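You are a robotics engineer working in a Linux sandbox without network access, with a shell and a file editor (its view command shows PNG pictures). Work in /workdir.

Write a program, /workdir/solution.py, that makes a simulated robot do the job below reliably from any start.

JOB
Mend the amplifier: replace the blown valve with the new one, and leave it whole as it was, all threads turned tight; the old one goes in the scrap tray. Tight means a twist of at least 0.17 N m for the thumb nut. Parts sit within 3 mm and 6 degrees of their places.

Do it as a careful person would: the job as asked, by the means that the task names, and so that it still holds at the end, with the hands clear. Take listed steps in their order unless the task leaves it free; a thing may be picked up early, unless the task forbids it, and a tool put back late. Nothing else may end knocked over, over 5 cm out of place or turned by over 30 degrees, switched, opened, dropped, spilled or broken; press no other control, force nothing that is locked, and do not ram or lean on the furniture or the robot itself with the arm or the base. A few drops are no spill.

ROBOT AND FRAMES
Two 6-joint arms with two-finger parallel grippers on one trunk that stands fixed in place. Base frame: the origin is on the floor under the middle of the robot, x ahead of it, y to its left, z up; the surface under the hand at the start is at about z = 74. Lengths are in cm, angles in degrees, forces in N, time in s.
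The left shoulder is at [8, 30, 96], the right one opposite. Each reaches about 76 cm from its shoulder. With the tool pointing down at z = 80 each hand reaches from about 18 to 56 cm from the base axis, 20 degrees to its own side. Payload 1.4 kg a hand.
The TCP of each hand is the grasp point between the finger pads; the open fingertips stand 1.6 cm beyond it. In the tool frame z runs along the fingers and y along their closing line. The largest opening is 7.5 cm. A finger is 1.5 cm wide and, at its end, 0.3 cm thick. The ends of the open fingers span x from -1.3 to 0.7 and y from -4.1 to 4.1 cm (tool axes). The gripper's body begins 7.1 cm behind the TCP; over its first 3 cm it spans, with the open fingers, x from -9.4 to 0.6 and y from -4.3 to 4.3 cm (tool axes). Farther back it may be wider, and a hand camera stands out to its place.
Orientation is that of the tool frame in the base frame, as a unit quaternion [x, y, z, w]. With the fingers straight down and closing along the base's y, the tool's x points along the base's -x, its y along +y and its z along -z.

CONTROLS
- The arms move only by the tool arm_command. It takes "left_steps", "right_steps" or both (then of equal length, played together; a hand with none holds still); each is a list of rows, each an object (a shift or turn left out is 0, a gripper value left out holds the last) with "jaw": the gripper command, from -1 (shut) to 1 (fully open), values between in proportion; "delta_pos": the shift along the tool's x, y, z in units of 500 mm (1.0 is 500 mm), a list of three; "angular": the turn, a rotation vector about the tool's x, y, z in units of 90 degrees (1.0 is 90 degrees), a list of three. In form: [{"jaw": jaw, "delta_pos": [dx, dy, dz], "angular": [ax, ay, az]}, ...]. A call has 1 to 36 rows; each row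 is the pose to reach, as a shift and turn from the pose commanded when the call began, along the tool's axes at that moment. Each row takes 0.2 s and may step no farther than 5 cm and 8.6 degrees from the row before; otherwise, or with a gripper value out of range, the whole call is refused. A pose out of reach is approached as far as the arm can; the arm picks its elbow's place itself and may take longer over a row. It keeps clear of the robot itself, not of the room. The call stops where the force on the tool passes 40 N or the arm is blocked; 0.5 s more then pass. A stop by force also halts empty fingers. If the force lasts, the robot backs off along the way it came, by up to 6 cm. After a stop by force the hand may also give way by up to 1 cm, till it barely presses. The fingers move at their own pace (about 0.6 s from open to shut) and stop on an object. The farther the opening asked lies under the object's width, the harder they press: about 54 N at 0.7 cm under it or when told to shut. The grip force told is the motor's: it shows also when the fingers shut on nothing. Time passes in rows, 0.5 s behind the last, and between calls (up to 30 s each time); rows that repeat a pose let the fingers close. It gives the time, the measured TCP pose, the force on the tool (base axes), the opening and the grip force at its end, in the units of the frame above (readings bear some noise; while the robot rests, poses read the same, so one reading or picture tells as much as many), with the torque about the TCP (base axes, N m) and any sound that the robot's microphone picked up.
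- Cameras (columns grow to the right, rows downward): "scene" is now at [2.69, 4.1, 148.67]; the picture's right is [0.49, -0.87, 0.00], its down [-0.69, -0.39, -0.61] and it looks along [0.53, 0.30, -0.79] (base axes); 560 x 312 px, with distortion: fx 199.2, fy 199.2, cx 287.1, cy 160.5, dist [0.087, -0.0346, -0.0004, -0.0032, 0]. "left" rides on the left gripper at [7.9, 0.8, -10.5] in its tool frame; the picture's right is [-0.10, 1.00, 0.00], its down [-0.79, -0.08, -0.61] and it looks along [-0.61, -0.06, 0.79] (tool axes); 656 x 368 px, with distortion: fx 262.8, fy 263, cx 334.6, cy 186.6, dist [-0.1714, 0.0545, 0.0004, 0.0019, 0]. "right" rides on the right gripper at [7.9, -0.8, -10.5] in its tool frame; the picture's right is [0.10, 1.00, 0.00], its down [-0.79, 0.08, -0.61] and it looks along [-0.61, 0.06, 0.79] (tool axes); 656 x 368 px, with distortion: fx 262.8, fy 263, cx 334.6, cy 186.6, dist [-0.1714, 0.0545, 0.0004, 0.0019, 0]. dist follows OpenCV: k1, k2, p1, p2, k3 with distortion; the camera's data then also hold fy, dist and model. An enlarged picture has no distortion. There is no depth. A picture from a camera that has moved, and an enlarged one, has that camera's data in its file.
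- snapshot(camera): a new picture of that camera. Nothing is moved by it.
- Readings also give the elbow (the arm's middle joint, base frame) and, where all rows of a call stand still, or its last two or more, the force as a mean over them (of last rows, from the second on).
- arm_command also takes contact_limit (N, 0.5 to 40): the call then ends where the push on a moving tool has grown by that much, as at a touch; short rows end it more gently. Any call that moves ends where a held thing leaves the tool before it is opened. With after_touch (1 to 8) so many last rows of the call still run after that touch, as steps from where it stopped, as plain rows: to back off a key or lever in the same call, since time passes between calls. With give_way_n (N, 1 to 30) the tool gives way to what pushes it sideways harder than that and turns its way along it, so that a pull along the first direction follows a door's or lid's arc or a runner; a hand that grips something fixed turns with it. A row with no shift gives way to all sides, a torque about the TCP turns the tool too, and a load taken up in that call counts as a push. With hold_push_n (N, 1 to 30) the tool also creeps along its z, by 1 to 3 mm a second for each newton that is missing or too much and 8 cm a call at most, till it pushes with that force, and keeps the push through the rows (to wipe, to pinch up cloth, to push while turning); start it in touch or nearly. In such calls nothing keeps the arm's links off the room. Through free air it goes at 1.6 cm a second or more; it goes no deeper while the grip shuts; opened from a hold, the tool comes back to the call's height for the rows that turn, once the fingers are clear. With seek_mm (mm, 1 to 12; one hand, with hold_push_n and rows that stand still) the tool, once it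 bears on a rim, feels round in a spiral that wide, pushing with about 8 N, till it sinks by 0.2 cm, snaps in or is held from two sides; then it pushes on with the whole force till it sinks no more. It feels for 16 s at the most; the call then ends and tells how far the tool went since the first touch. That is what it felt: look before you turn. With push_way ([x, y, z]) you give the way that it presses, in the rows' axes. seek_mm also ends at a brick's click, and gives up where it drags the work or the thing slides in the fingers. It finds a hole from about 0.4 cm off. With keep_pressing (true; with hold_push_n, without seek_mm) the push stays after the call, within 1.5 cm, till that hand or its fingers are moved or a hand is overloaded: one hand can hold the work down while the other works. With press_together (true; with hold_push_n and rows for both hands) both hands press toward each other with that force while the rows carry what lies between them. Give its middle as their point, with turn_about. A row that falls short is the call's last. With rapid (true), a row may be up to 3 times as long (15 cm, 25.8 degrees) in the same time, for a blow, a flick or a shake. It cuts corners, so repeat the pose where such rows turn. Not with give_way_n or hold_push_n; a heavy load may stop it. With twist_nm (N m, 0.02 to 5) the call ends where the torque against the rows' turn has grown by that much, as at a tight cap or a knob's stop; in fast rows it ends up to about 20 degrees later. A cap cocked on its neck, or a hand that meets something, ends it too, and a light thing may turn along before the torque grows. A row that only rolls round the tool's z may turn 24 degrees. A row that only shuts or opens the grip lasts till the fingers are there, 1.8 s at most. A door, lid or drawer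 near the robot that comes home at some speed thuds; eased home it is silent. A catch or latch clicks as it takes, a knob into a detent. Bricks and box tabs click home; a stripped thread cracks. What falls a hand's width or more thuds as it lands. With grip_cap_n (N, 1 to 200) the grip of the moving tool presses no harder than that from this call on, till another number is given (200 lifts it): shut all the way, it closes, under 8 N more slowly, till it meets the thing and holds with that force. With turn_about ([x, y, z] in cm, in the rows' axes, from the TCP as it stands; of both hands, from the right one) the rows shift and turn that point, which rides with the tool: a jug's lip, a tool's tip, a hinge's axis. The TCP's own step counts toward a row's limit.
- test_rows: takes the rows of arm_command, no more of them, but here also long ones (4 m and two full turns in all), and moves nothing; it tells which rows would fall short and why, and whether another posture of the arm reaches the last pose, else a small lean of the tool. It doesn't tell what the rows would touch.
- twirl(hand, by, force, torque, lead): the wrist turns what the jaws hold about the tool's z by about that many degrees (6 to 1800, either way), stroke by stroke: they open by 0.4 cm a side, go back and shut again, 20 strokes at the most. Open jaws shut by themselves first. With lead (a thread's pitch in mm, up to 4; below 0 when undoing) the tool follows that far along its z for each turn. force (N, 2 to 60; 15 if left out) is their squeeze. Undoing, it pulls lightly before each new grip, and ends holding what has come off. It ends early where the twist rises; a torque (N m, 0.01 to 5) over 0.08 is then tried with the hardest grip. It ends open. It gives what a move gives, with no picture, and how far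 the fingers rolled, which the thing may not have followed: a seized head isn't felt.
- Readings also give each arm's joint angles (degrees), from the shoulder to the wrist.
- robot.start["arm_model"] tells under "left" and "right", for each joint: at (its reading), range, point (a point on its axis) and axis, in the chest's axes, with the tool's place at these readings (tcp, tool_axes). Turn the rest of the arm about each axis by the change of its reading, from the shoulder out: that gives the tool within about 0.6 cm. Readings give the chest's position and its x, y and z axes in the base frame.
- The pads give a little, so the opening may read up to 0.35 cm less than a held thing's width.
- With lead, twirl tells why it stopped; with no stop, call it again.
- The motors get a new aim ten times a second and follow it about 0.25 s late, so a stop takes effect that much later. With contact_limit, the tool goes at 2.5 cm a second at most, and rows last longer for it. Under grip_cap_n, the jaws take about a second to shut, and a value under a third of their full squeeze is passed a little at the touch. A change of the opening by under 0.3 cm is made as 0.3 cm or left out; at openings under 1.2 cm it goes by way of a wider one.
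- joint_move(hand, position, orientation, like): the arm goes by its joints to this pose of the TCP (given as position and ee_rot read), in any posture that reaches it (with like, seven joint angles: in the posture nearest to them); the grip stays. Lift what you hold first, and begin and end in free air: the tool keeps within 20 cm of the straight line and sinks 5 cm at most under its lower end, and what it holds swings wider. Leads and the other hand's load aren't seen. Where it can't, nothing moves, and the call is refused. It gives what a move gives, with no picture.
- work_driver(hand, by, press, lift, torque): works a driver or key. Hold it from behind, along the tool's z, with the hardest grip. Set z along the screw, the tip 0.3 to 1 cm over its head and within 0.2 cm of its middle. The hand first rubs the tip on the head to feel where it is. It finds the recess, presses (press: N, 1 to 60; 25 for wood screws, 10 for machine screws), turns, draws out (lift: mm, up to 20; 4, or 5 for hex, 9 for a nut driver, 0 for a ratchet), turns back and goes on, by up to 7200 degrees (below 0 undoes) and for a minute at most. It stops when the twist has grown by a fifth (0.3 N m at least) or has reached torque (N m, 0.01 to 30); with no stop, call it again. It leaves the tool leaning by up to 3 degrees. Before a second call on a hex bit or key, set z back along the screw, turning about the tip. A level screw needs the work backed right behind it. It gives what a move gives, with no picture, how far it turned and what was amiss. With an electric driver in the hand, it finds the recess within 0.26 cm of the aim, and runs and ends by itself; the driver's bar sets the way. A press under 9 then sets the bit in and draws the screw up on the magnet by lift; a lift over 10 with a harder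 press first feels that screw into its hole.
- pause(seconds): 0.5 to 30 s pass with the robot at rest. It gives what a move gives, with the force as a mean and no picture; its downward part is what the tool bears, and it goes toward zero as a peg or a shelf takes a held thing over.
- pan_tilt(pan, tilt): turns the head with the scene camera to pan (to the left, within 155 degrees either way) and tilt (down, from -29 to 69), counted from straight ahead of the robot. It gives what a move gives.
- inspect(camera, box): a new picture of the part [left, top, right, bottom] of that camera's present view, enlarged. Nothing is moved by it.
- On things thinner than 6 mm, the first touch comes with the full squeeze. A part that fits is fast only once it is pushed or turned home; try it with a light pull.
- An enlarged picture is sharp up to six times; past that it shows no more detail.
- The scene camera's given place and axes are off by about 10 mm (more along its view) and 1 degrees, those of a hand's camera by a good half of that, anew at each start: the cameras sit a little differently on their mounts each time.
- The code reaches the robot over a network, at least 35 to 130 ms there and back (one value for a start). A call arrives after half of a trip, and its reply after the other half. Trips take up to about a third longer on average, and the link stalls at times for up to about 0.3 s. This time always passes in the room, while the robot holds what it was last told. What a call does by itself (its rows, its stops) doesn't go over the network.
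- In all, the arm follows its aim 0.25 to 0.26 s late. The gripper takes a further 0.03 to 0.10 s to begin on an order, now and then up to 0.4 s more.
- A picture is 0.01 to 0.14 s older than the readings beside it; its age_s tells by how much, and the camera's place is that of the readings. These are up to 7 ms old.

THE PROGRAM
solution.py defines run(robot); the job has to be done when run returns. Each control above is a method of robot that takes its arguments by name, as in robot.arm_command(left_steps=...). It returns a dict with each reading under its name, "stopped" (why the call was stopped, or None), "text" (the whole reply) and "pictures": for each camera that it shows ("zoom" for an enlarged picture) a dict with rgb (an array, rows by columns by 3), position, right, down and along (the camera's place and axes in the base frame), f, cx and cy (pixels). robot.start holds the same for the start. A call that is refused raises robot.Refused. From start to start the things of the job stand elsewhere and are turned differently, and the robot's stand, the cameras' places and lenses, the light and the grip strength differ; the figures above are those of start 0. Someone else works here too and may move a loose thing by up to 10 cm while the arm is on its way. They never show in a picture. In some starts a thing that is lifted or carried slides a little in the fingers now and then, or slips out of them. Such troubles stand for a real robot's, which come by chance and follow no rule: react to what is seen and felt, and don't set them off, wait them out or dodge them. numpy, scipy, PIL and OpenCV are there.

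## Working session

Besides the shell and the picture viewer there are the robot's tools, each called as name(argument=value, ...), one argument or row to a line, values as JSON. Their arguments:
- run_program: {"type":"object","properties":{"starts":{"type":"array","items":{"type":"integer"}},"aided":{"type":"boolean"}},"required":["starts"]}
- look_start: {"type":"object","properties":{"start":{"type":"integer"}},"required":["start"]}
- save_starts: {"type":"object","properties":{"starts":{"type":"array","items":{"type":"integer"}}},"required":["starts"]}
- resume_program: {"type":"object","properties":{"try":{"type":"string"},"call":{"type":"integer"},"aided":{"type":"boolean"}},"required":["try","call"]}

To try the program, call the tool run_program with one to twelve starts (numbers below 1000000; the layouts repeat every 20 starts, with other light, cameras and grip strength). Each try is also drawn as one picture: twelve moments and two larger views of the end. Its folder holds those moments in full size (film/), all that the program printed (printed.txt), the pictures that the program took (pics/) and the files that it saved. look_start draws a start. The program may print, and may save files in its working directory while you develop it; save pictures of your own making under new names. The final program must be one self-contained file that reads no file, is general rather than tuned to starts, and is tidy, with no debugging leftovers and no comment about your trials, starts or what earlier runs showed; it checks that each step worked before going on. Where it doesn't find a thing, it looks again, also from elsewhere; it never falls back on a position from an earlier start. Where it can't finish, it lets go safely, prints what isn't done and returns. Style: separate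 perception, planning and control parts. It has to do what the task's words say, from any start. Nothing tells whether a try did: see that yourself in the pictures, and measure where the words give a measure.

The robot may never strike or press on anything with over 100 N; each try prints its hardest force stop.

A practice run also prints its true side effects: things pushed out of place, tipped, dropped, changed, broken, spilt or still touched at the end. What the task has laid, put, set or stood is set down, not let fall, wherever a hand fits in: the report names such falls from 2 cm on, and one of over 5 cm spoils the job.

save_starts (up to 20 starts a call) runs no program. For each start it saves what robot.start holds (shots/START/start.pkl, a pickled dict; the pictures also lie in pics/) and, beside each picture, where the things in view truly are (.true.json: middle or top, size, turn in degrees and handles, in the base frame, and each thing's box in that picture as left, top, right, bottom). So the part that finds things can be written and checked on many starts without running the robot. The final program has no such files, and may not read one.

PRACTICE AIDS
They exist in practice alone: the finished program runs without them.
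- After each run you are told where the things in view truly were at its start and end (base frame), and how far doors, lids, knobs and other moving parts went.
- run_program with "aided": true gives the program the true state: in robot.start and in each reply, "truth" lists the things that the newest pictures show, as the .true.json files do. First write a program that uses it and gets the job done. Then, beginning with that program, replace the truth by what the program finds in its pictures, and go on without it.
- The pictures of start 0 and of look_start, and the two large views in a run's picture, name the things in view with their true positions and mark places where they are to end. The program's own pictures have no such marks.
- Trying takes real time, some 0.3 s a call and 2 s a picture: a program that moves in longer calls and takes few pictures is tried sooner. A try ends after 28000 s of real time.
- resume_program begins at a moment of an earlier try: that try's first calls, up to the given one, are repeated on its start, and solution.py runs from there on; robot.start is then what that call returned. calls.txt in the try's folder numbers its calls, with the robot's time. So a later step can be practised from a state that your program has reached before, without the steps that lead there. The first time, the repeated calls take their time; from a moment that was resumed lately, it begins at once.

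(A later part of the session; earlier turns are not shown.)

```bash
cd /workdir/dev; cat p4_calib.py p3_models.py; cat hooks.py; cat tr.sh sm.py lg.py
```

```text
# =============================================================================
# Perception: what the readings get wrong, learned from pictures of the amplifier
# =============================================================================

class Calibration:
    """A Kalman filter over the arms' and the head camera's errors and the amplifier's place.

    Each arm has fixed joint offsets, joint slack that changes as it moves, and a small
    shift of its base. The hand cameras' mounts are measured against the fingers.
    """

    OFFSET = {"left": slice(0, 6), "right": slice(15, 21)}
    SLACK = {"left": slice(6, 12), "right": slice(21, 27)}
    BASE = {"left": slice(12, 15), "right": slice(27, 30)}
    HEAD, AMPLIFIER, SIZE = slice(30, 36), slice(36, 40), 40
    SLACK_SIGMA = np.radians([0.12, 0.15, 0.15, 0.25, 0.25, 0.25])

    def __init__(self):
        sigma = np.zeros(self.SIZE)
        for hand in HANDS:
            sigma[self.OFFSET[hand]] = np.radians([1.0, 1.3, 1.3, 2.2, 2.2, 2.2])
            sigma[self.SLACK[hand]] = self.SLACK_SIGMA
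            sigma[self.BASE[hand]] = 0.35
        sigma[self.HEAD] = np.r_[0.6, 0.6, 1.2, np.radians([0.7] * 3)]
        self.state, self.covariance = np.zeros(self.SIZE), np.diag(sigma ** 2)
        self.mount = dict(CAMERA_MOUNT)
        self.amplifier = None

    @property
    def pose(self):
        """The frame that the amplifier's parts ride with."""
        return self.amplifier

    def place_amplifier(self, pose, distance=2.0, angle=4.0):
        self.amplifier = level(pose, TABLE)
        self.covariance[self.AMPLIFIER, :] = self.covariance[:, self.AMPLIFIER] = 0
        self.loosen_amplifier(distance, angle, 0.15)

    def loosen_amplifier(self, distance, angle, height=0.0):
        sigma = np.array([distance, distance, height, np.radians(angle)])
        self.covariance[self.AMPLIFIER, self.AMPLIFIER] += np.diag(sigma ** 2)

    def arm_moved(self, hand, travel):
        """The slack is forgotten as the joints turn by `travel` degrees."""
        slack, kept = self.SLACK[hand], np.exp(-0.1 - np.abs(travel) / 15)
        self.state[slack] *= kept
        self.covariance[slack, :] *= kept[:, None]
        self.covariance[:, slack] *= kept
        self.covariance[slack, slack] += np.diag((1 - kept ** 2) * self.SLACK_SIGMA ** 2)

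    def joint_errors(self, hand):
        return np.degrees(self.state[self.OFFSET[hand]] + self.state[self.SLACK[hand]])

    def true_tool(self, hand, read, joints):
        true = arm_frames(hand, joints + self.joint_errors(hand))[-1]
        return shift(self.state[self.BASE[hand]]) @ true @ inverse(arm_frames(hand, joints)[-1]) @ read

    def joints_for(self, hand, tool):
        """What the joints read when the tool truly stands at this pose."""
        return solve_arm(hand, shift(-self.state[self.BASE[hand]]) @ tool)[0] - self.joint_errors(hand)

    def margin(self, hand, tool):
        """Degrees to the nearest joint limit; a nearly stretched arm counts as near a limit."""
        joints, stretch = solve_arm(hand, shift(-self.state[self.BASE[hand]]) @ tool)
        return np.min([limit_margin(joints), limit_margin(joints - self.joint_errors(hand)), 5 * stretch - 1], axis=0)

    def true_camera(self, camera, reported, joints):
        if camera == "scene":
            return reported @ from_twist(self.state[self.HEAD])
        return self.true_tool(camera, reported @ inverse(CAMERA_MOUNT[camera]), joints) @ self.mount[camera]

    def camera_jacobian(self, view):
        jacobian = np.zeros((6, self.SIZE))
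        if view.camera == "scene":
            jacobian[:, self.HEAD] = adjoint(view.pose)
        else:
            twists = joint_twists(view.camera, view.joints + self.joint_errors(view.camera))
            jacobian[:, self.OFFSET[view.camera]] = jacobian[:, self.SLACK[view.camera]] = twists
            jacobian[:3, self.BASE[view.camera]] = np.eye(3)
        return jacobian

    def amplifier_jacobian(self, view):
        """How the amplifier seems to move, for this view, with each error."""
        jacobian = -self.camera_jacobian(view)
        jacobian[:, self.AMPLIFIER] = adjoint(self.amplifier)[:, [0, 1, 2, 5]]
        return jacobian

    def camera_doubt(self, view):
        jacobian = self.camera_jacobian(view)
        return jacobian @ self.covariance @ jacobian.T + spread(view.pose, 0.02, 0.1)

    def amplifier_doubt(self, view):
        jacobian = self.amplifier_jacobian(view)
        return jacobian @ self.covariance @ jacobian.T + spread(view.pose, 0.02, 0.1)

    def surprise(self, view, fit):
        """The amplifier's seen displacement, its noise, and their ratio."""
        seen = adjoint(self.amplifier) @ to_twist(inverse(self.amplifier) @ fit.pose)
        noise = fit.covariance + spread(fit.pose @ shift(0, 0, 10), 0.015, 0.1)
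        return seen, noise, np.sqrt(seen @ np.linalg.solve(self.amplifier_doubt(view) + noise, seen))

    def learn(self, view, fit):
        seen, noise, _ = self.surprise(view, fit)
        jacobian = self.amplifier_jacobian(view)
        gain = self.covariance @ jacobian.T @ np.linalg.inv(jacobian @ self.covariance @ jacobian.T + noise)
        self.state += gain @ seen
        keep = np.eye(self.SIZE) - gain @ jacobian
        self.covariance = keep @ self.covariance @ keep.T + gain @ noise @ gain.T
        *moved, turned = self.state[self.AMPLIFIER]
        self.amplifier = self.amplifier @ shift(moved) @ turn_z(np.degrees(turned))
        self.state[self.AMPLIFIER] = 0


# =============================================================================
# Perception: shapes of the parts. The amplifier's frame stands on the table under
# the middle socket, x along the row of valves, y toward the back.
# =============================================================================

TABLE = 74.0
DECK, SOCKET_TOP = 5.4, 6.85
STUD_X, STUD_TOP = 6.8, 17.3
NUT_RADIUS, NUT_HEIGHT, COLLAR = 1.23, 1.3, 0.3
CAGE_HEIGHT, HANDLE_HEIGHT = 10.6, 2.0
SHIELD_HEIGHT = 8.8
BAR_HEIGHT = 0.8

CHASSIS = [
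    box((-12, 12), (-4.02, 11.57), (0.56, DECK), "cream", 1, 0.3),
    box((-10.18, -3.02), (6.4, 9.16), (DECK, 11), "slate"),
    box((3.82, 9.8), (6.4, 9.16), (DECK, 11), "slate"),
    box((-9.45, -3.75), (4.8, 10.6), (6.1, 10.18), "slate", 0.6, 0.5),
    box((4.6, 9.12), (4.8, 10.6), (6.1, 10.18), "slate", 0.6, 0.5),
    Cylinder(0.3, 7.77, 1.37, DECK, 10.6, "steel", 0.5),
    Cylinder(0, 0, 1.63, DECK, SOCKET_TOP, "china", 0.5),
    disc(0, 0, 1.05, SOCKET_TOP, "groove"),
    disc(0, 0, 0.7, SOCKET_TOP + 0.01, "china"),
] + [solid for side in (-1, 1) for solid in (
    Cylinder(side * STUD_X, 0, 0.295, DECK, STUD_TOP - 0.1, "steel"),
    Cylinder(side * 4.2, 0, 1.1, DECK, 6.7, "china", 0.3),
    Cylinder(side * 4.2, 0, 0.9, 6.7, 11.1, "glass", 0))]


def cage_solids():
    x, y, half = 8.23, 2.68, 0.14
    solids = [box((-8.5, 8.5), (-2.8, 2.8), (10.33, CAGE_HEIGHT), "slate"),
              box((-2.39, 2.39), (-0.7, 0.7), (10.3, CAGE_HEIGHT + HANDLE_HEIGHT), "brown", 1, 0.15)]

    def strip(x0, x1, y0, y1, heights, weight):
        solids.append(box((x0 - half, x1 + half), (y0 - half, y1 + half), heights, "black", weight, creases=False))

    for side in (-1, 1):
        for place in np.linspace(-x, x, 8):
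            strip(place, place, side * y, side * y, (0.6, 9.6), 0.4)
        for place in (-1.0, 1.0):
            strip(side * x, side * x, place, place, (0.6, 9.6), 0.4)
        for heights in ((0, 0.6), (9.6, 10.33)):
            strip(-x, x, side * y, side * y, heights, 0.7)
            strip(side * x, side * x, 2 * half - y, y - 2 * half, heights, 0.7)
    return solids


CAGE = cage_solids()
CAGE_BULK = [box((-8.5, 8.5), (-2.8, 2.8), (0, CAGE_HEIGHT), "slate"), CAGE[1]]
NUT = [Cylinder(0, 0, NUT_RADIUS, COLLAR + 0.01, NUT_HEIGHT - 0.01, "knurl", 0.3), Cylinder(0, 0, 0.68, 0, COLLAR, "knurl", 0.3),
       disc(0, 0, NUT_RADIUS, NUT_HEIGHT, "brass", 2), disc(0, 0, 0.34, NUT_HEIGHT + 0.01, "knurl", 1.5),
       disc(0, 0, NUT_RADIUS, COLLAR, "brass", 2), disc(0, 0, 0.34, -0.01, "groove", 1.5)]
SHIELD = [Cylinder(0, 0, 2.04, 0, SHIELD_HEIGHT, "red"), disc(0, 0, 1.09, SHIELD_HEIGHT, "maroon")]
BAR = [box((-7.59, 7.59), (-0.89, 0.89), (0, BAR_HEIGHT), "brown")] + [
    disc(x, 0, 0.4, BAR_HEIGHT, "groove") for x in (-STUD_X, STUD_X)]


def valve_solids(base_colour):
    return [Cylinder(0, 0, 0.98, 0.15, 1.35, "slate", 0.15),
            Cylinder(0, 0, 1.57, 1.35, 2.82, base_colour, 1.5),
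            Cylinder(0, 0, 1.43, 2.82, 6.7, "glass", 0.6),
            Cylinder(0, 0, 1.1, 6.7, 7.8, "glass", 0)]


TRAY_FLOOR = 0.4
TRAY = [Hull([(sx * (6.47 - inset - dx), sy * (4.97 - inset - dy), z) for inset, z in ((0, 3), (0.22, 0))
              for dx, dy in ((0, 0.5), (0.5, 0)) for sx in (-1, 1) for sy in (-1, 1)], "blue", creases=False)]
TRAY_BULK = [box((-6.1, 6.1), (-4.6, 4.6), (0, TRAY_FLOOR), "blue")] + [solid for side in (-1, 1) for solid in (
    box((-6.5, 6.5), (side * 4.6, side * 5), (0, 3), "blue"), box((side * 6.1, side * 6.5), (-4.6, 4.6), (0, 3), "blue"))]
STAND = [box((-5.2, 5.2), (-2.5, 2.5), (0, 1.8), "wood", 1, 0.15)] + [disc(x, 0, 1.05, 1.8, "groove") for x in (-2.7, 2.7)]

CAMERA_MOUNT = {hand: frame((7.92, 0.76 * side, -10.5), (-0.6087, -0.0597 * side, 0.7912), (-0.0975 * side, 0.9952, 0))
                for hand, side in SIDE.items()}


def finger_solids(opening):
    """The gripper in its tool frame. Each section is (front x, back x, z, pad, thickness)."""
    solids = [box((-9.4, 0.7), (-opening / 2 - 3.3, opening / 2 + 3.3), (-10, -4.99), "black", 0)]
    for side in (-1, 1):
        def corners(*points):
            return [(x, side * (opening / 2 - 0.04 + y), z) for x, y, z in points]
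        tip = corners((0.72, 0, 1.37), (-0.48, 0, 1.55), (0.72, 0.216, 1.37), (-0.48, 0.216, 1.55))
        knee = corners((0.676, 0.068, -0.97), (-2.75, 0.068, -0.97), (0.676, 0.645, -0.97), (-2.75, 0.3, -0.97))
        root = corners((0.536, 0.433, -5), (-6.42, 0.433, -5), (0.536, 2.463, -5), (-6.42, 0.5, -5))
        solids += [Hull(tip + knee, "black", creases=False), Hull(knee + root, "black", creases=False)]
    return solids


TRUNK = [box((-10, 16.3), (-38, 38), (70, 92), "black", 0)]


def balls(xs, ys, zs, radius):
    """Rows of x, y, z and radius for a lattice of balls."""
    return np.column_stack(combinations(xs, ys, zs, radius))


def cover(solids):
    """A lattice of balls that fills the box around some solids."""
    corners = corners_of(solids)
    low, high = corners.min(0), corners.max(0)
    radius = min(2.1, (high - low).min() / 2)
    counts = np.ceil((high - low - 2 * radius) / (1.5 * radius) - 0.01).astype(int) + 1
    return balls(*map(np.linspace, low + radius, high - radius, counts), 1.2 * radius)


def finger_balls(opening):
    sections = ((1.2, -0.35, 0.33), (0.5, -0.9, 0.4), (-0.3, -1.6, 0.5), (-1.3, -2.5, 0.7),
                (-2.7, -3.6, 0.95), (-4.3, -5.0, 1.25), (-6.0, -7.0, 1.8))
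    return np.vstack([balls(np.linspace(back, 0.7 - 0.9 * radius, 3), side * (opening / 2 + radius - 0.2), z, radius)
                      for z, back, radius in sections for side in (-1, 1)])


LINK_BALLS = {
    1: balls(0, 0, (14, 20, 26), 4.5),
    2: balls(-6, 0, (1, 6, 11, 16, 20), 3.8),
    3: np.vstack([balls(0, 0, 0, 4.3), balls(-3, 0, 3, 3.8)]),
    4: np.vstack([balls((-4.5, -7.5), 0, 0.5, 3.8), balls(-6.5, 0, -3, 3.3)]),
    6: np.vstack([balls((-7.8, -4.4, -1), (-3, 0, 3), -8.6, 2.0), balls(-4.4, 0, (-11.5, -14.5, -17.5), 3.4),
                  balls(-8.5, np.linspace(-3.4, 3.4, 5), -8, 1.3), balls(-8.5, (-3.4, 3.4), -9.4, 1.3),
                  balls(-8, 0, -11.5, 2.0), balls((0, 2, 4, 6), 0, -11.2, 1.0), balls(8.5, 0, -11.3, 2.2)])}


def arm_balls(hand, joints, opening, load=np.zeros((0, 4))):
    """Centres and radii of balls that cover an arm, and a load given in its tool frame."""
    frames = arm_frames(hand, joints)
    groups = [(6, finger_balls(opening)), *LINK_BALLS.items(), (6, load)]
    return (np.concatenate([apply(frames[link], rows[:, :3]) for link, rows in groups], -2),
            np.concatenate([rows[:, 3] for _, rows in groups]))


# ---- development hooks ----
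import base64, pickle, sys, time, traceback, zlib
np.set_printoptions(precision=2, suppress=True, linewidth=190)
LOG, VIEWS, DEPTH, JOB = [], [], [0], []
TRACE = []
def note(*a):
    t = JOB[0].rig.readings.get('time_s', 0)
    TRACE.append('%4d %6.1f ' % (len(LOG) + BASE[0], t) + '  ' * DEPTH[0] + ' '.join(map(str, a)))
    with open('trace.txt', 'a') as f: f.write(TRACE[-1] + '\n')
BASE = [0]
_call = Rig.call
def _logged(self, name, **k):
    r = _call(self, name, **k)
    LOG.append((name, k, {a: b for a, b in r.items() if a != 'pictures'}))
    if r.get('stopped'): note('!! stopped:', r['stopped'])
    if 'out of reach' in r.get('text', ''): note('!! OUT OF REACH', [l for l in r['text'].split('\n') if 'out of reach' in l][0][50:200])
    if r.get('heard'): note('heard', r['heard'])
    return r
Rig.call = _logged
_pic = Rig.picture
def _logpic(self, camera, *a, **k):
    v = _pic(self, camera, *a, **k); v.n = len(LOG) + BASE[0]
    W = JOB[0].world
    VIEWS.append(dict(n=v.n, jpg=cv2.imencode('.png', v.rgb.astype(np.uint8))[1], f=v.f, centre=v.centre, pose=v.pose.copy(), reported=v.reported, camera=camera, joints=v.joints,
        tools={h: a.pose for h, a in self.arms.items()}, openings={h: a.opening for h, a in self.arms.items()}, amp=self.calibration.amplifier, mount=dict(self.calibration.mount),
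        truth=LOG[-1][2].get('truth'), state=get_state(JOB[0], False), readings={a: b for a, b in self.readings.items() if a not in ('pictures', 'truth', 'text', 'arm_model')}))
    return v
Rig.picture = _logpic
def tw(T):
    t = to_twist(T); return np.r_[t[:3], np.degrees(t[3:])]
def truth_of(name):
    for _, _, r in LOG[:-3:-1]:
        found = [t for t in r.get('truth') or [] if t['name'] == name and 'centre' in t]
        if found: return found
    return []
MID = {'thumb nut': 0.65, 'guard cage': 6.3, 'keeper bar': 0.4, 'valve shield': 4.4, 'blown valve': 4.0, 'new valve': 4.0, 'scrap tray': 1.5, 'valve stand': 0.9}
def versus(thing):
    if thing is None or thing.name not in MID or thing.offset is None or (thing.carrier is not None and not JOB[0].world.chassis.known): return ''
    mine = apply(thing.pose, (0, 0, MID[thing.name])); ts = truth_of(thing.name)
    if not ts: return '%s at %s' % (thing.name, mine)
    t = min(ts, key=lambda t: np.linalg.norm(mine - t['centre']))
    return '%s at %s err %s tilt %.1f/%s' % (thing.name, mine, mine - t['centre'], angle_between(thing.pose[:3, 2], UP), t.get('tilt'))
def brief(x):
    if isinstance(x, Thing): return x.name
    if isinstance(x, Arm): return x.hand
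    if isinstance(x, Hold): return '%s%d' % (x.hand[0], x.grasp)
    if isinstance(x, Transfer): return '>'.join(map(brief, x.holds)) + ' cost %.1f' % x.cost
    if isinstance(x, Rescue): return '%s cost %.0f open %.1f pinch %s tilt %.0f' % (x.hand, x.cost, x.opening, apply(x.grasp, PINCH), angle_between(x.tool[:3, 2], -UP))
    if isinstance(x, Fit): return 'fit %.2f/%.0f' % (x.support, x.amount)
    if isinstance(x, View): return 'view%d' % x.n
    if isinstance(x, np.ndarray) and x.shape == (4, 4): return '@%s' % np.round(x[:3, 3], 1)
    if isinstance(x, (tuple, list)): return '(' + ','.join(map(brief, x[:4])) + ')'
    if isinstance(x, (float, np.floating)): return '%.2f' % x
    if isinstance(x, (int, str, bool, np.integer, np.bool_, type(None), np.ndarray)): return str(x)
    return '.'
def traced(cls, name, enter=True, check=False):
    if not hasattr(cls, name): return
    f = getattr(cls, name)
    def g(self, *a, **k):
        head = name + '(' + ', '.join(map(brief, a)) + ')'; t0 = time.process_time()
        if enter: note(head)
        DEPTH[0] += 1
        try: r = f(self, *a, **k)
        finally: DEPTH[0] -= 1
        thing = next((x for x in a if isinstance(x, Thing)), None); cpu = time.process_time() - t0
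        if not enter or check: note('  ->' if enter else head + ' ->', brief(r) if r is not None or not check else '', versus(thing) if check else '', 'cpu %.1f' % cpu if cpu > 1.5 and not enter else '')
        return r
    setattr(cls, name, g)
for n in 'wake prepare take_off stand_up scrap fit_part fit_nut finish recover back_off give_up calibrate survey unscrew bring hand_over press_home check_seated screw_down'.split(): traced(Repair, n)
for n in 'grasp lift set_down mate rescue'.split(): traced(Repair, n, True, True)
for n in 'sight sight_load release find_in find_near look_closely'.split(): traced(Repair, n, False, True)
for n in 'travel'.split(): traced(Repair, n, False)
for n in 'observe_amplifier fit_fingers fit_resting fit_gripped fit_seated tray_is_filled'.split(): traced(World, n, False)
for n in 'transfer strokes pressing allot_spots rescue'.split(): traced(Planner, n, False)
for n in 'is_tight comes_off'.split(): traced(Wrench, n, False)
traced(HoleSearch, 'missed', False)
def _fitting(name):
    f = getattr(Fitting, name)
    def g(self, *a):
        f(self, *a); note(name, brief(a), '->', np.r_[self.place()[0], self.place()[1]], 'F', self.arm.reading('contact_force'), [(t['centre'], t['tilt']) for t in truth_of(self.part.name) if np.linalg.norm(self.part.middle() - t['centre']) < 4])
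    setattr(Fitting, name, g)
for n in ('wiggle', 'lower'): _fitting(n)
_close = Arm.close
def _closed(self, force):
    _close(self, force); note('close', force, 'width %.2f grip %.1f' % (self.opening, self.reading('gripper_force')))
Arm.close = _closed
_push = Arm.push
def _pushed(self, pose, point, force):
    _push(self, pose, point, force); note('push', force, 'moved', tw(inverse(pose) @ self.pose)[3:], self.pose[:3, 3] - pose[:3, 3], 'F', self.reading('contact_force'))
Arm.push = _pushed
_stroke = Wrench.stroke
def _stroked(self, *a, **k):
    e = apply(self.arm.pose, PINCH) - apply(self.tool(), PINCH)
    r = _stroke(self, *a, **k); note('stroke', brief(a), 'off', e, 'w %.2f tz %.2f' % (self.arm.opening, self.arm.reading('torque')[2]), [(t['centre'][2], t['yaw'], t['tilt']) for t in truth_of('thumb nut') if np.linalg.norm(self.nut.middle() - t['centre']) < 3], 'h %.2f' % self.height); return r
Wrench.stroke = _stroked
_bias = Repair.learn_bias
def _biased(self, arm, part):
    _bias(self, arm, part); note('bias', tw(part.bias), versus(part))
Repair.learn_bias = _biased
_init = Trouble.__init__
def _troubled(self, *a):
    _init(self, *a); note('!! TROUBLE', *a)
Trouble.__init__ = _troubled
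def everything(W): return [W.chassis, *W.covers, W.old_valve, W.new_valve, W.tray, W.stand]
def get_state(J, table=True):
    W, g = J.world, J.rig; T = everything(W)
    def who(c): return c.hand if isinstance(c, Arm) else 'chassis' if c is W.chassis else None if c is None else 'cal'
    import copy
    return dict(cal=copy.deepcopy(g.calibration.__dict__), aims={h: (a.aim, a.droop) for h, a in g.arms.items()},
        things=[({k: v for k, v in t.__dict__.items() if k in ('known', 'offset', 'grasp', 'bias')}, who(t.carrier), t in W.things) for t in T],
        cage=int(W.cage.handling is CAGE_HANDLINGS[1]), uncluttered=W.uncluttered.copy() if table else None, spots={T.index(t): p for t, p in J.planner.spots.items()}, holds={T.index(t): (h.hand, int(h.grasp)) for t, h in J.holds.items()},
        table={k: getattr(W.table, k).astype(np.uint8) for k in ('bare', 'beyond', 'tops', 'bound', 'heights', 'inland') if hasattr(W.table, k)} if table else None,
        lenses={k: {a: (b if a != 'rgb' else b.shape) for a, b in v.items()} for k, v in g.lenses.items()})
def set_state(J, d):
    W, g = J.world, J.rig; T = everything(W); g.calibration.__dict__.update(d['cal'])
    for h, a in g.arms.items(): a.aim, a.droop = d['aims'][h]
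    for t, (v, c, present) in zip(T, d['things']):
        t.__dict__.update(v); t.carrier = {'chassis': W.chassis, 'cal': g.calibration, None: None, **g.arms}[c]
    W.things = [t for t, x in zip(T, d['things']) if x[2]]
    J.planner.spots = {T[i]: p for i, p in d['spots'].items()}; J.holds = {T[i]: Hold(*h) for i, h in d['holds'].items()}
    g.lenses = {k: {a: (b if a != 'rgb' else np.zeros(b, np.uint8)) for a, b in v.items()} for k, v in d['lenses'].items()}
    W.cage.handling = CAGE_HANDLINGS[d.get('cage', 0)]
    if d.get('uncluttered') is not None: W.uncluttered = d['uncluttered']
    if d['table']:
        for k, v in d['table'].items(): setattr(W.table, k, v.astype(bool if k in ('bare', 'beyond') else float))
        if 'heights' in d['table']:
            empty = W.table.heights[..., None] <= np.arange(W.table.distances.shape[2])
            if not empty.all(): W.table.distances = ndimage.distance_transform_edt(empty, (0.5, 0.5, 1))
RESUME, LAST, PATIENCE = None, 99, 99
class Enough(Exception): pass
def run(robot):
    if RESUME: robot.start.setdefault('pictures', {})
    J = Repair(Rig(robot)); JOB.append(J); first = 0; STATES = {}
    if RESUME:
        first, BASE[0], d = pickle.loads(zlib.decompress(base64.b64decode(RESUME))); set_state(J, d)
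    def wrapped(i, step):
        def f(thing):
            if i not in STATES: STATES[i] = (i, len(LOG) + BASE[0], get_state(J)); note('== step', i)
            if sum('TROUBLE' in l for l in TRACE) > PATIENCE: raise Enough()
            step(thing)
        return f
    def numbered(steps=J.steps()):
        i = -1
        for s in steps:
            i += s.vital
            if first <= i <= LAST: yield Step(s.label, wrapped(i, s.action), s.thing, s.vital)
    J.steps = numbered
    try:
        undone = J.run(); print('undone:', undone, 'time', J.rig.readings['time_s'])
        STATES[LAST + 1] = (LAST + 1, len(LOG) + BASE[0], get_state(J))
    except Enough: print('enough')
    except Exception:
        note(traceback.format_exc()); print(traceback.format_exc()[-200:])
    pickle.dump((LOG, VIEWS, STATES), open('log.pkl', 'wb'))
#!/bin/bash
# tr.sh run from_step to_step [grep -v pattern]
awk -v a=$2 -v b=$3 '/== step/{s=$NF} s>=a&&s<=b' /workdir/runs/$1*/trace.txt | grep -v "${4:-travel\|observe_amp.*fit 0.[789]}" | sed 's/  */ /g; s/\[ /[/g; s/ \]/]/g; s/thumb nut/nut/g; s/keeper bar/bar/g; s/guard cage/cage/g; s/valve shield/shield/g; s/blown valve/old/g; s/new valve/new/g; s/scrap tray/tray/g' | cut -c1-${W:-150}
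#!/usr/bin/env python3
"""sm.py RUN: per-step summary: misses (m), wiggles (w), troubles (T), time"""
import sys,glob,re
for d in sorted(glob.glob('/workdir/runs/%s*/trace.txt'%sys.argv[1])):
    out={}; st=None; t0={}
    for l in open(d):
        m=re.search(r'== step (\d+)',l)
        if m: st=int(m.group(1)); out[st]={'m':0,'w':0,'T':0,'r':0,'h':0}
        elif st is not None:
            o=out[st]; o['m']+='missed(' in l; o['w']+=' wiggle ' in l; o['T']+='TROUBLE' in l; o['r']+=bool(re.search(r' rescue\([^)]*\)$',l.rstrip())); o['h']+='hand_over(' in l
    print(d.split('/')[-2],' '.join('%d:%s'%(s,''.join(k+str(v) for k,v in o.items() if v)) for s,o in out.items() if any(o.values())))
import pickle,glob,sys,numpy as np
np.set_printoptions(precision=2,suppress=True,linewidth=200)
run,a,b,h=sys.argv[1],int(sys.argv[2]),int(sys.argv[3]),sys.argv[4]; name=sys.argv[5] if len(sys.argv)>5 else None
L=pickle.load(open(glob.glob('/workdir/runs/%s*/log.pkl'%run)[0],'rb')); base=min(s[1] for s in L[2].values()) if 0 not in L[2] else 0; L=L[0]
for i in range(a,b+1):
    n,k,r=L[i-1-base]
    if n!='arm_command': print(i,n); continue
    rows=k.get(h+'_steps') or []
    p=np.array(r[h+'_position'])
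    t=[x for x in r.get('truth') or [] if x['name']==name and 'centre' in x]; t=min(t,key=lambda x:np.linalg.norm(p-x['centre'])) if t else None
    print(i,len(rows),'%.1f'%r['time_s'],np.array(rows[-1]['delta_pos'])*50 if rows else '',p,'F',np.array(r[h+'_contact_force']),'T',np.array(r[h+'_torque']),'w',r[h+'_width'],r[h+'_gripper_force'],t and (t['centre'],t['yaw'],t.get('tilt')),r['stopped'] or '',r.get('heard') or '')
```

```bash
cd /workdir/dev; ./sm.py 031; ./sm.py 026; ./sm.py 023; W=190 ./tr.sh 031_start48 7 9 | head -120
```

```text
031_start42 7:r1h1 9:m2w2 10:w1
031_start44 7:m28T1h1 9:w2T1r2 10:T6
031_start48 7:m6h2 9:m14w9 10:m2w1
031_start54 9:T6r6
026_start25 6:h1 7:T2r2h1 9:m4w4 10:w1
026_start31 7:m8r1h1 9:w2 10:w1
026_start38 7:h1 8:m1 9:w1 10:m1w1 11:m1
026_start40 1:T1 6:h1 7:m4T1r1h2 9:w2 10:w1
023_start10 9:w2 10:w1 11:T5
023_start3 2:T1 7:h1 9:w1 10:w2 11:T5
023_start6 2:T1 7:h1 9:m3w4 10:w1
023_start7 2:T1 6:h1 7:m1h1 9:w1 10:m3w2
 244 381.0 == step 7
 244 381.0 fit_part(new)
 244 381.0 bring(new, ., None)
 244 381.0 transfer(new, .) -> l9>r37>l0 cost 30.3 
 244 381.0 grasp(new, l9, @[67.6 10.2 75.7])
 246 386.0 fit_resting(view246, new, @[67.6 10.2 75.7], 0.60, 4) -> fit 0.91/158 
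 246 386.0 sight(new, left) -> new at [64.01 9.8 75.67] err [1.21 0.4 0.07] tilt 92.5/92 
 250 391.4 close 25 width 2.80 grip 25.5
 250 391.4 -> True new at [64.01 9.8 75.67] err [1.21 0.5 0.07] tilt 92.5/92 
 250 391.4 lift(left, new)
 253 394.7 -> new at [64. 9.81 80.21] err [1.3 0.51 0.31] tilt 92.4/92 
 253 394.7 transfer(new, .) -> l9>r37>l0 cost 28.5 
 253 394.7 hand_over(new, l9, r37)
 254 394.7 fit_gripped(view254, new, 0.25, 2.50) -> fit 0.91/157 
 254 394.7 sight_load(left, new) -> new at [63.28 9.83 80.1] err [0.58 0.53 0.2] tilt 92.3/92 
 263 410.0 close 25 width 3.08 grip 24.2
 265 412.5 transfer(new, .) -> r37>l0 cost 14.4 
 265 412.5 hand_over(new, r37, l0)
 266 412.5 fit_gripped(view266, new, 0.25, 2.50) -> fit 0.88/103 
 266 412.5 sight_load(right, new) -> new at [33.17 -11.57 98.62] err [0.67 0.53 -0.38] tilt 44.7/44 
 276 424.9 close 25 width 2.80 grip 21.9
 278 427.6 transfer(new, .) -> l0 cost 0.4 
 279 430.8 mate(left, new, @[45.6 27.9 79.4])
 282 437.4 fit_gripped(view282, new, 0.25, 2.50) -> fit 0.88/130 
 282 437.4 sight_load(left, new) -> new at [45.7 27.93 90.99] err [0.7 0.33 -0.01] tilt 3.8/2 
 287 443.7 lower (1.75,2.35) -> [-0.01 0.04 1.89] F [0. -0.2 0.7] [([44.9, 27.6, 85.3], 1)]
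 290 446.2 missed([0. 0.], [-0.06 0.14]) -> None 
 294 450.4 missed([0.08 -0.17], [0.02 -0.09]) -> None 
 300 456.4 missed([0.25 0.17], [0.36 0.28]) -> None 
 306 462.4 missed([-0.33 -0.08], [-0.35 0.23]) -> None 
 312 468.6 missed([0.25 -0.17], [0.34 -0.11]) -> None 
 316 473.0 missed([-0.17 -0.25], [-0.2 0.2]) -> None 
 323 480.4 lower (-0.60,0.68) -> [-0.07 -0.11 0.16] F [1.2 0.4 2.1] [([44.7, 27.7, 83.7], 2)]
 324 481.1 -> new at [45.56 27.92 83.38] err [0.86 0.22 -0.32] tilt 0.0/2 
 324 481.1 press_home(left, new)
 325 481.9 close 40 width 2.76 grip 39.7
 326 483.7 push 12 moved [-0.05 0.41 -0.31] [-0.09 0.02 -0.2] F [1.4 1.2 11.1]
 327 485.4 push 21 moved [0.35 0.83 -0.44] [-0.25 0.13 -0.32] F [0. -0.8 18.5]
 328 487.2 heard snap
 328 487.2 push 27 moved [0.89 1.01 -0.52] [-0.38 0.09 -0.62] F [1.3 0. 25.2]
 329 489.1 push 0 moved [-0.07 0.14 -0.25] [0.13 -0.03 -0.17] F [-3.3 -0.7 -1.7]
 332 493.0 release(left, new, amplifier) -> new at [45.56 27.92 83.38] err [0.76 0.22 -0.12] tilt 0.0/0 
 332 493.0 check_seated(left, new)
 334 493.0 fit_seated(view334, new) -> fit 0.93/87 
 334 493.0 == step 8
 334 493.0 fit_part(shield)
 334 493.0 bring(shield, ., l16)
 334 493.0 transfer(shield, .) -> l16 cost -4.7 
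 334 493.0 grasp(shield, l16, @[51. 49.9 74.])
 336 497.6 fit_resting(view336, shield, @[51. 49.9 74.], 0.60, 4) -> fit 0.80/163 
 336 497.6 sight(shield, left) -> shield at [50.89 50.05 78.36] err [0.49 0.95 -0.04] tilt 1.2/0 
 344 505.6 close 30 width 3.92 grip 27.2
 344 505.6 -> True shield at [50.89 50.05 78.36] err [0.59 0.85 -0.04] tilt 1.2/0 
 344 505.6 lift(left, shield)
 347 508.8 -> shield at [50.91 50. 83.02] err [0.61 0.8 -0.08] tilt 1.2/0 
 347 508.8 transfer(shield, .) -> l16 cost 1.1 
 347 508.8 mate(left, shield, @[45.6 27.9 79.3])
 350 512.9 fit_gripped(view350, shield, 0.25, 2.50) -> fit 0.85/160 
 350 512.9 sight_load(left, shield) -> shield at [45.22 27.95 96.49] err [0.82 0.35 -0.11] tilt 1.2/2 
 358 523.4 lower (3.30,3.90) -> [0.19 -0.14 3.4] F [0.4 0.6 0.1] [([44.6, 27.6, 87.1], 1)]
 362 526.4 lower (1.85,2.45) -> [0.02 0.07 2.06] F [-1. -0.9 0.2] [([44.8, 27.7, 85.8], 0)]
 369 533.4 lower (-0.60,0.72) -> [-0.05 0.16 0.14] F [1.3 -0.4 4.6] [([44.8, 27.7, 83.9], 1)]
 370 534.5 -> shield at [45.56 27.94 83.67] err [0.76 0.24 -0.23] tilt 0.0/1 
 370 534.5 press_home(left, shield)
 371 535.8 close 40 width 3.88 grip 39.9
 372 537.5 push 12 moved [-0.28 0.24 -0.29] [-0.16 0.04 -0.19] F [1.2 0.5 11.9]
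 373 539.3 push 21 moved [-0.24 0.93 -0.18] [-0.37 0.03 -0.33] F [0.7 0.3 20.2]
 374 541.0 heard snap
 374 541.0 push 27 moved [-0.34 1.85 -0.26] [-0.68 0.07 -0.88] F [-0.5 -0.5 23.4]
 375 542.8 push 0 moved [-0.26 0.33 -0.18] [-0.02 -0.1 -0.14] F [-3. 0. -0.9]
 378 545.9 release(left, shield, amplifier) -> shield at [45.56 27.94 83.67] err [0.76 0.24 -0.13] tilt 0.0/0 
 378 545.9 check_seated(left, shield)
 380 545.9 fit_seated(view380, shield) -> fit 0.91/204 
 380 545.9 == step 9
 380 545.9 fit_part(bar)
 380 545.9 bring(bar, ., l13)
 380 545.9 transfer(bar, .) -> l13 cost 0.7 
 380 545.9 grasp(bar, l13, @[36. 39.8 74.1])
 382 551.4 fit_resting(view382, bar, @[36. 39.8 74.1], 0.60, 4) -> fit 1.00/136 
 382 551.4 sight(bar, left) -> bar at [35.85 39.85 74.43] err [0.25 0.35 0.03] tilt 0.5/0 
 387 556.7 close 35 width 1.72 grip 31.9
 387 556.7 -> True bar at [35.85 39.85 74.43] err [0.35 0.35 0.03] tilt 0.5/0 
 387 556.7 lift(left, bar)
 389 559.3 -> bar at [35.59 39.85 78.69] err [0.19 0.45 0.09] tilt 0.9/0 
 389 559.3 transfer(bar, .) -> l13 cost 5.0 
 389 559.3 mate(left, bar, @[45.6 27.9 88.1])
 392 564.0 fit_gripped(view392, bar, 0.25, 2.50) -> fit 0.98/102 
 392 564.0 sight_load(left, bar) -> bar at [45.71 28.15 93.52] err [0.71 0.25 0.02] tilt 0.6/1 
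 394 566.3 lower (3.50,4.10) -> [-0.2 0.02 3.66] F [0.7 1.3 0.] [([44.9, 27.8, 92.2], 1)]
 402 576.4 wiggle (2.34,0.30) -> [-0.03 0.02 2.24] F [1. 0.2 0.1] [([44.9, 27.6, 90.8], 0)]
 403 577.4 lower (2.20,2.80) -> [-0.02 0.02 2.23] F [-0.5 -0.2 -0.6] [([44.9, 27.6, 90.8], 0)]
 406 584.7 wiggle (1.08,0.30) -> [-0.05 0.02 1.78] F [-5. 1.2 2.3] [([44.9, 27.6, 90.4], 0)]
 406 584.7 missed([-0.03 0.02], [-0.05 0.02]) -> None 
 412 590.4 missed([0.06 -0.03], [-0.03 0.03]) -> None 
 419 601.4 wiggle (1.05,0.50) -> [-0.08 0.03 1.79] F [2. 0.7 3.2] [([44.9, 27.6, 90.4], 0)]
 419 601.4 missed([-0.12 -0.11], [-0.08 0.03]) -> None 
 425 607.0 missed([0.1 0.1], [-0.01 0.07]) -> None 
 432 618.3 wiggle (1.06,0.70) -> [0.02 -0.05 1.8] F [3.4 4. 3.3] [([44.8, 27.6, 90.4], 1)]
 432 618.3 missed([0.06 -0.16], [0.02 -0.05]) -> None 
 438 624.1 missed([-0.2 0.1], [-0.07 0.06]) -> None 
 445 635.0 wiggle (1.04,0.70) -> [0.02 0.07 1.74] F [-1.7 1.5 3.7] [([44.9, 27.6, 90.4], 0)]
 445 635.0 missed([-0.03 0.23], [0.02 0.07]) -> None 
 451 640.9 missed([-0.2 -0.11], [-0.16 0.]) -> None 
 458 651.9 wiggle (1.06,0.70) -> [0.06 0.03 1.75] F [-1. 3.4 2.8] [([44.9, 27.6, 90.4], 0)]
 458 651.9 missed([0.19 0.02], [0.06 0.03]) -> None 
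 464 657.6 missed([-0.03 -0.2], [-0.02 -0.15]) -> None 
 471 668.5 wiggle (0.99,0.70) -> [0.04 0.05 1.76] F [0.2 1.6 3.5] [([44.9, 27.6, 90.4], 0)]
 471 668.5 missed([-0.12 0.23], [0.04 0.05]) -> None 
 477 674.3 missed([0.1 0.23], [0.06 0.08]) -> None 
 484 685.3 wiggle (1.03,0.70) -> [0.14 0.04 1.76] F [-1.9 1.9 1.2] [([44.9, 27.6, 90.4], 1)]
 484 685.3 missed([0.23 -0.11], [0.14 0.04]) -> None 
 490 691.2 missed([-0.25 0.15], [-0.14 0.08]) -> None 
 497 698.7 lower (-0.60,0.90) -> [-0.3 -0.04 0.] F [0.7 0.4 1.3] [([44.8, 27.7, 88.7], 0)]
 498 703.7 wiggle (-0.60,0.30) -> [-0.23 -0.05 -0.03] F [-2.6 -0.5 0.] [([44.8, 27.7, 88.7], 0)]
 499 704.5 -> bar at [45.53 27.93 88.47] err [0.73 0.23 -0.23] tilt 0.0/0 
 502 708.1 release(left, bar, amplifier) -> bar at [45.53 27.93 88.47] err [0.73 0.23 -0.13] tilt 0.0/0 
 502 708.1 check_seated(left, bar)
 504 708.1 fit_seated(view504, bar) -> fit 0.94/145 
```

```bash
cd /workdir/dev; cat rp.py | head -40; cat p1_arm.py; sed -n 1,141p p0_geometry.py | grep -n "^def \|^class " 
```

```text
"""replay helper: J=at(run,n) -> Repair object in the state of picture n (table from step states); view(n)"""
import sys,pickle,glob,os,time
sys.path.insert(0,'/workdir/dev'); import mk
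exec(mk.source()); exec(open('/workdir/dev/dbg.py').read())
_h=open('/workdir/dev/hooks.py').read(); exec('def everything'+_h.split('def everything')[1].split('RESUME, LAST')[0])
class Fake:
    class Refused(Exception): pass
    def __init__(s,r): s.start=dict(r,pictures={})
_cache={}
def log(run):
    if run not in _cache: _cache[run]=pickle.load(open(sorted(glob.glob('/workdir/runs/%s*/log.pkl'%run))[-1],'rb'))
    return _cache[run]
def at(run,n):
    L,V,S=log(run); v=[x for x in V if x['n']<=n][-1]; J=Repair(Rig(Fake(v['readings'])))
    st=[s for s in S.values() if s[1]<=n and 'heights' in s[2]['table']]; d=dict(v['state']); d['table']=max(st,key=lambda s:s[1])[2]['table'] if st else None
    d['uncluttered']=max(st,key=lambda s:s[1])[2].get('uncluttered') if st else None
    set_state(J,d)
    w=View(dict(rgb=cv2.imdecode(v['jpg'],1),f=v['f'],cx=v['centre'][0]+.5,cy=v['centre'][1]+.5,position=[0,0,0],along=[0,0,1],right=[1,0,0]),v['pose']); w.reported=v['reported']; w.camera=v['camera']; w.joints=v['joints']; w.n=v['n']; w.truth=v['truth']
    return J,w
def shown(J,w,things=None,**k):
    W=J.world; things=W.present() if things is None else things
    return overlay(w,[(t.pose,t.solids) for t in things],W.own_bodies(w)+[(t.pose,t.solids) for t in W.present() if t not in things],text=str(w.n),**k)


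# =============================================================================
# Arm kinematics. Joints: base yaw, shoulder, elbow, wrist pitch, wrist yaw, roll.
# =============================================================================

HANDS = ("left", "right")
SIDE = {"left": 1, "right": -1}
UPPER_ARM, FOREARM, WRIST_LINK, HAND_LENGTH, CRANK = 26.4, (6.0, 24.5), 7.4, 16.63, 4.4
JOINT_RANGE = np.array([[-148, 173], [-88, 118], [2, 175], [-88, 88], [-88, 88], [-118, 118]], float)


def arm_base(hand):
    return np.array([6.0, 30.0 * SIDE[hand], 96.0])


def arm_frames(hand, joints):
    """The frames behind the six joints, then the tool's."""
    yaw, shoulder, elbow, pitch, swing, roll = np.moveaxis(joints, -1, 0)
    links = (shift(arm_base(hand)) @ turn_z(yaw),
             shift(2, 0, 0) @ turn_y(shoulder),
             shift(0, 0, UPPER_ARM) @ turn_y(elbow),
             shift(-FOREARM[0], 0, FOREARM[1]) @ turn_y(pitch),
             shift(0, 0, WRIST_LINK) @ turn_x(-swing),
             turn_z(roll),
             shift(CRANK, 0, HAND_LENGTH))
    return list(itertools.accumulate(links, np.matmul))


def joint_twists(hand, joints):
    """Base-frame twist of the hand per radian of each joint, as columns."""
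    axes = ((2, 1), (1, 1), (1, 1), (1, 1), (0, -1), (2, 1))
    return np.column_stack([sign * adjoint(f)[:, 3 + axis]
                            for f, (axis, sign) in zip(arm_frames(hand, joints), axes)])


def solve_arm(hand, tool):
    """Joint angles for a tool pose, and the stretch that the arm has left (cm)."""
    wrist = apply(tool, (-CRANK, 0, -HAND_LENGTH)) - arm_base(hand)
    yaw = bearing(wrist)
    local = turn_z(-yaw) @ tool
    pitch = wrap(np.degrees(np.arctan2(local[..., 0, 2], local[..., 2, 2])) - 120) + 120
    swing = np.degrees(np.arcsin(np.clip(local[..., 1, 2], -1, 1)))
    roll = bearing((turn_x(swing) @ turn_y(-pitch) @ local)[..., :3, 0])
    out = np.hypot(wrist[..., 0], wrist[..., 1]) - 2 - WRIST_LINK * np.sin(np.radians(pitch))
    up = wrist[..., 2] - WRIST_LINK * np.cos(np.radians(pitch))
    a, b, span = UPPER_ARM, np.hypot(*FOREARM), np.hypot(out, up)
    bend = np.arccos(np.clip((span ** 2 - a * a - b * b) / (2 * a * b), -1, 1))
    shoulder = np.degrees(np.arctan2(out, up) - np.arctan2(b * np.sin(bend), a + b * np.cos(bend)))
    elbow = np.degrees(bend + np.arctan2(*FOREARM))
    return np.stack([yaw, shoulder, elbow, pitch - shoulder - elbow, swing, roll], -1), a + b - span


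def limit_margin(joints):
    return np.minimum(joints - JOINT_RANGE[:, 0], JOINT_RANGE[:, 1] - joints).min(-1)


def tool_pose(point, heading, tilt=0.0, lean=0.0):
    """The tool at `point`: fingers down, then tilted toward `heading` and leaned about it."""
    return shift(point) @ turn_z(heading) @ turn_x(lean) @ turn_y(180 - np.asarray(tilt))
22:def unit(v):
27:def wrap(angle, period=360.0):
31:def bearing(v):
36:def angle_between(a, b):
40:def combinations(*values):
45:def shift(x, y=None, z=None):
52:def turn(rotation_vector):
58:def turn_in_plane(angle, first, second):
66:def turn_x(angle):
70:def turn_y(angle):
74:def turn_z(angle):
78:def inverse(pose):
85:def apply(pose, points):
91:def raised(pose, height):
95:def rotation_of(pose):
99:def to_twist(pose):
103:def from_twist(twist):
107:def frame(origin, z_axis, x_hint):
116:def level(pose, height=None):
122:def gap(a, b):
128:def adjoint(pose):
137:def spread(pose, shifts, turns):
```

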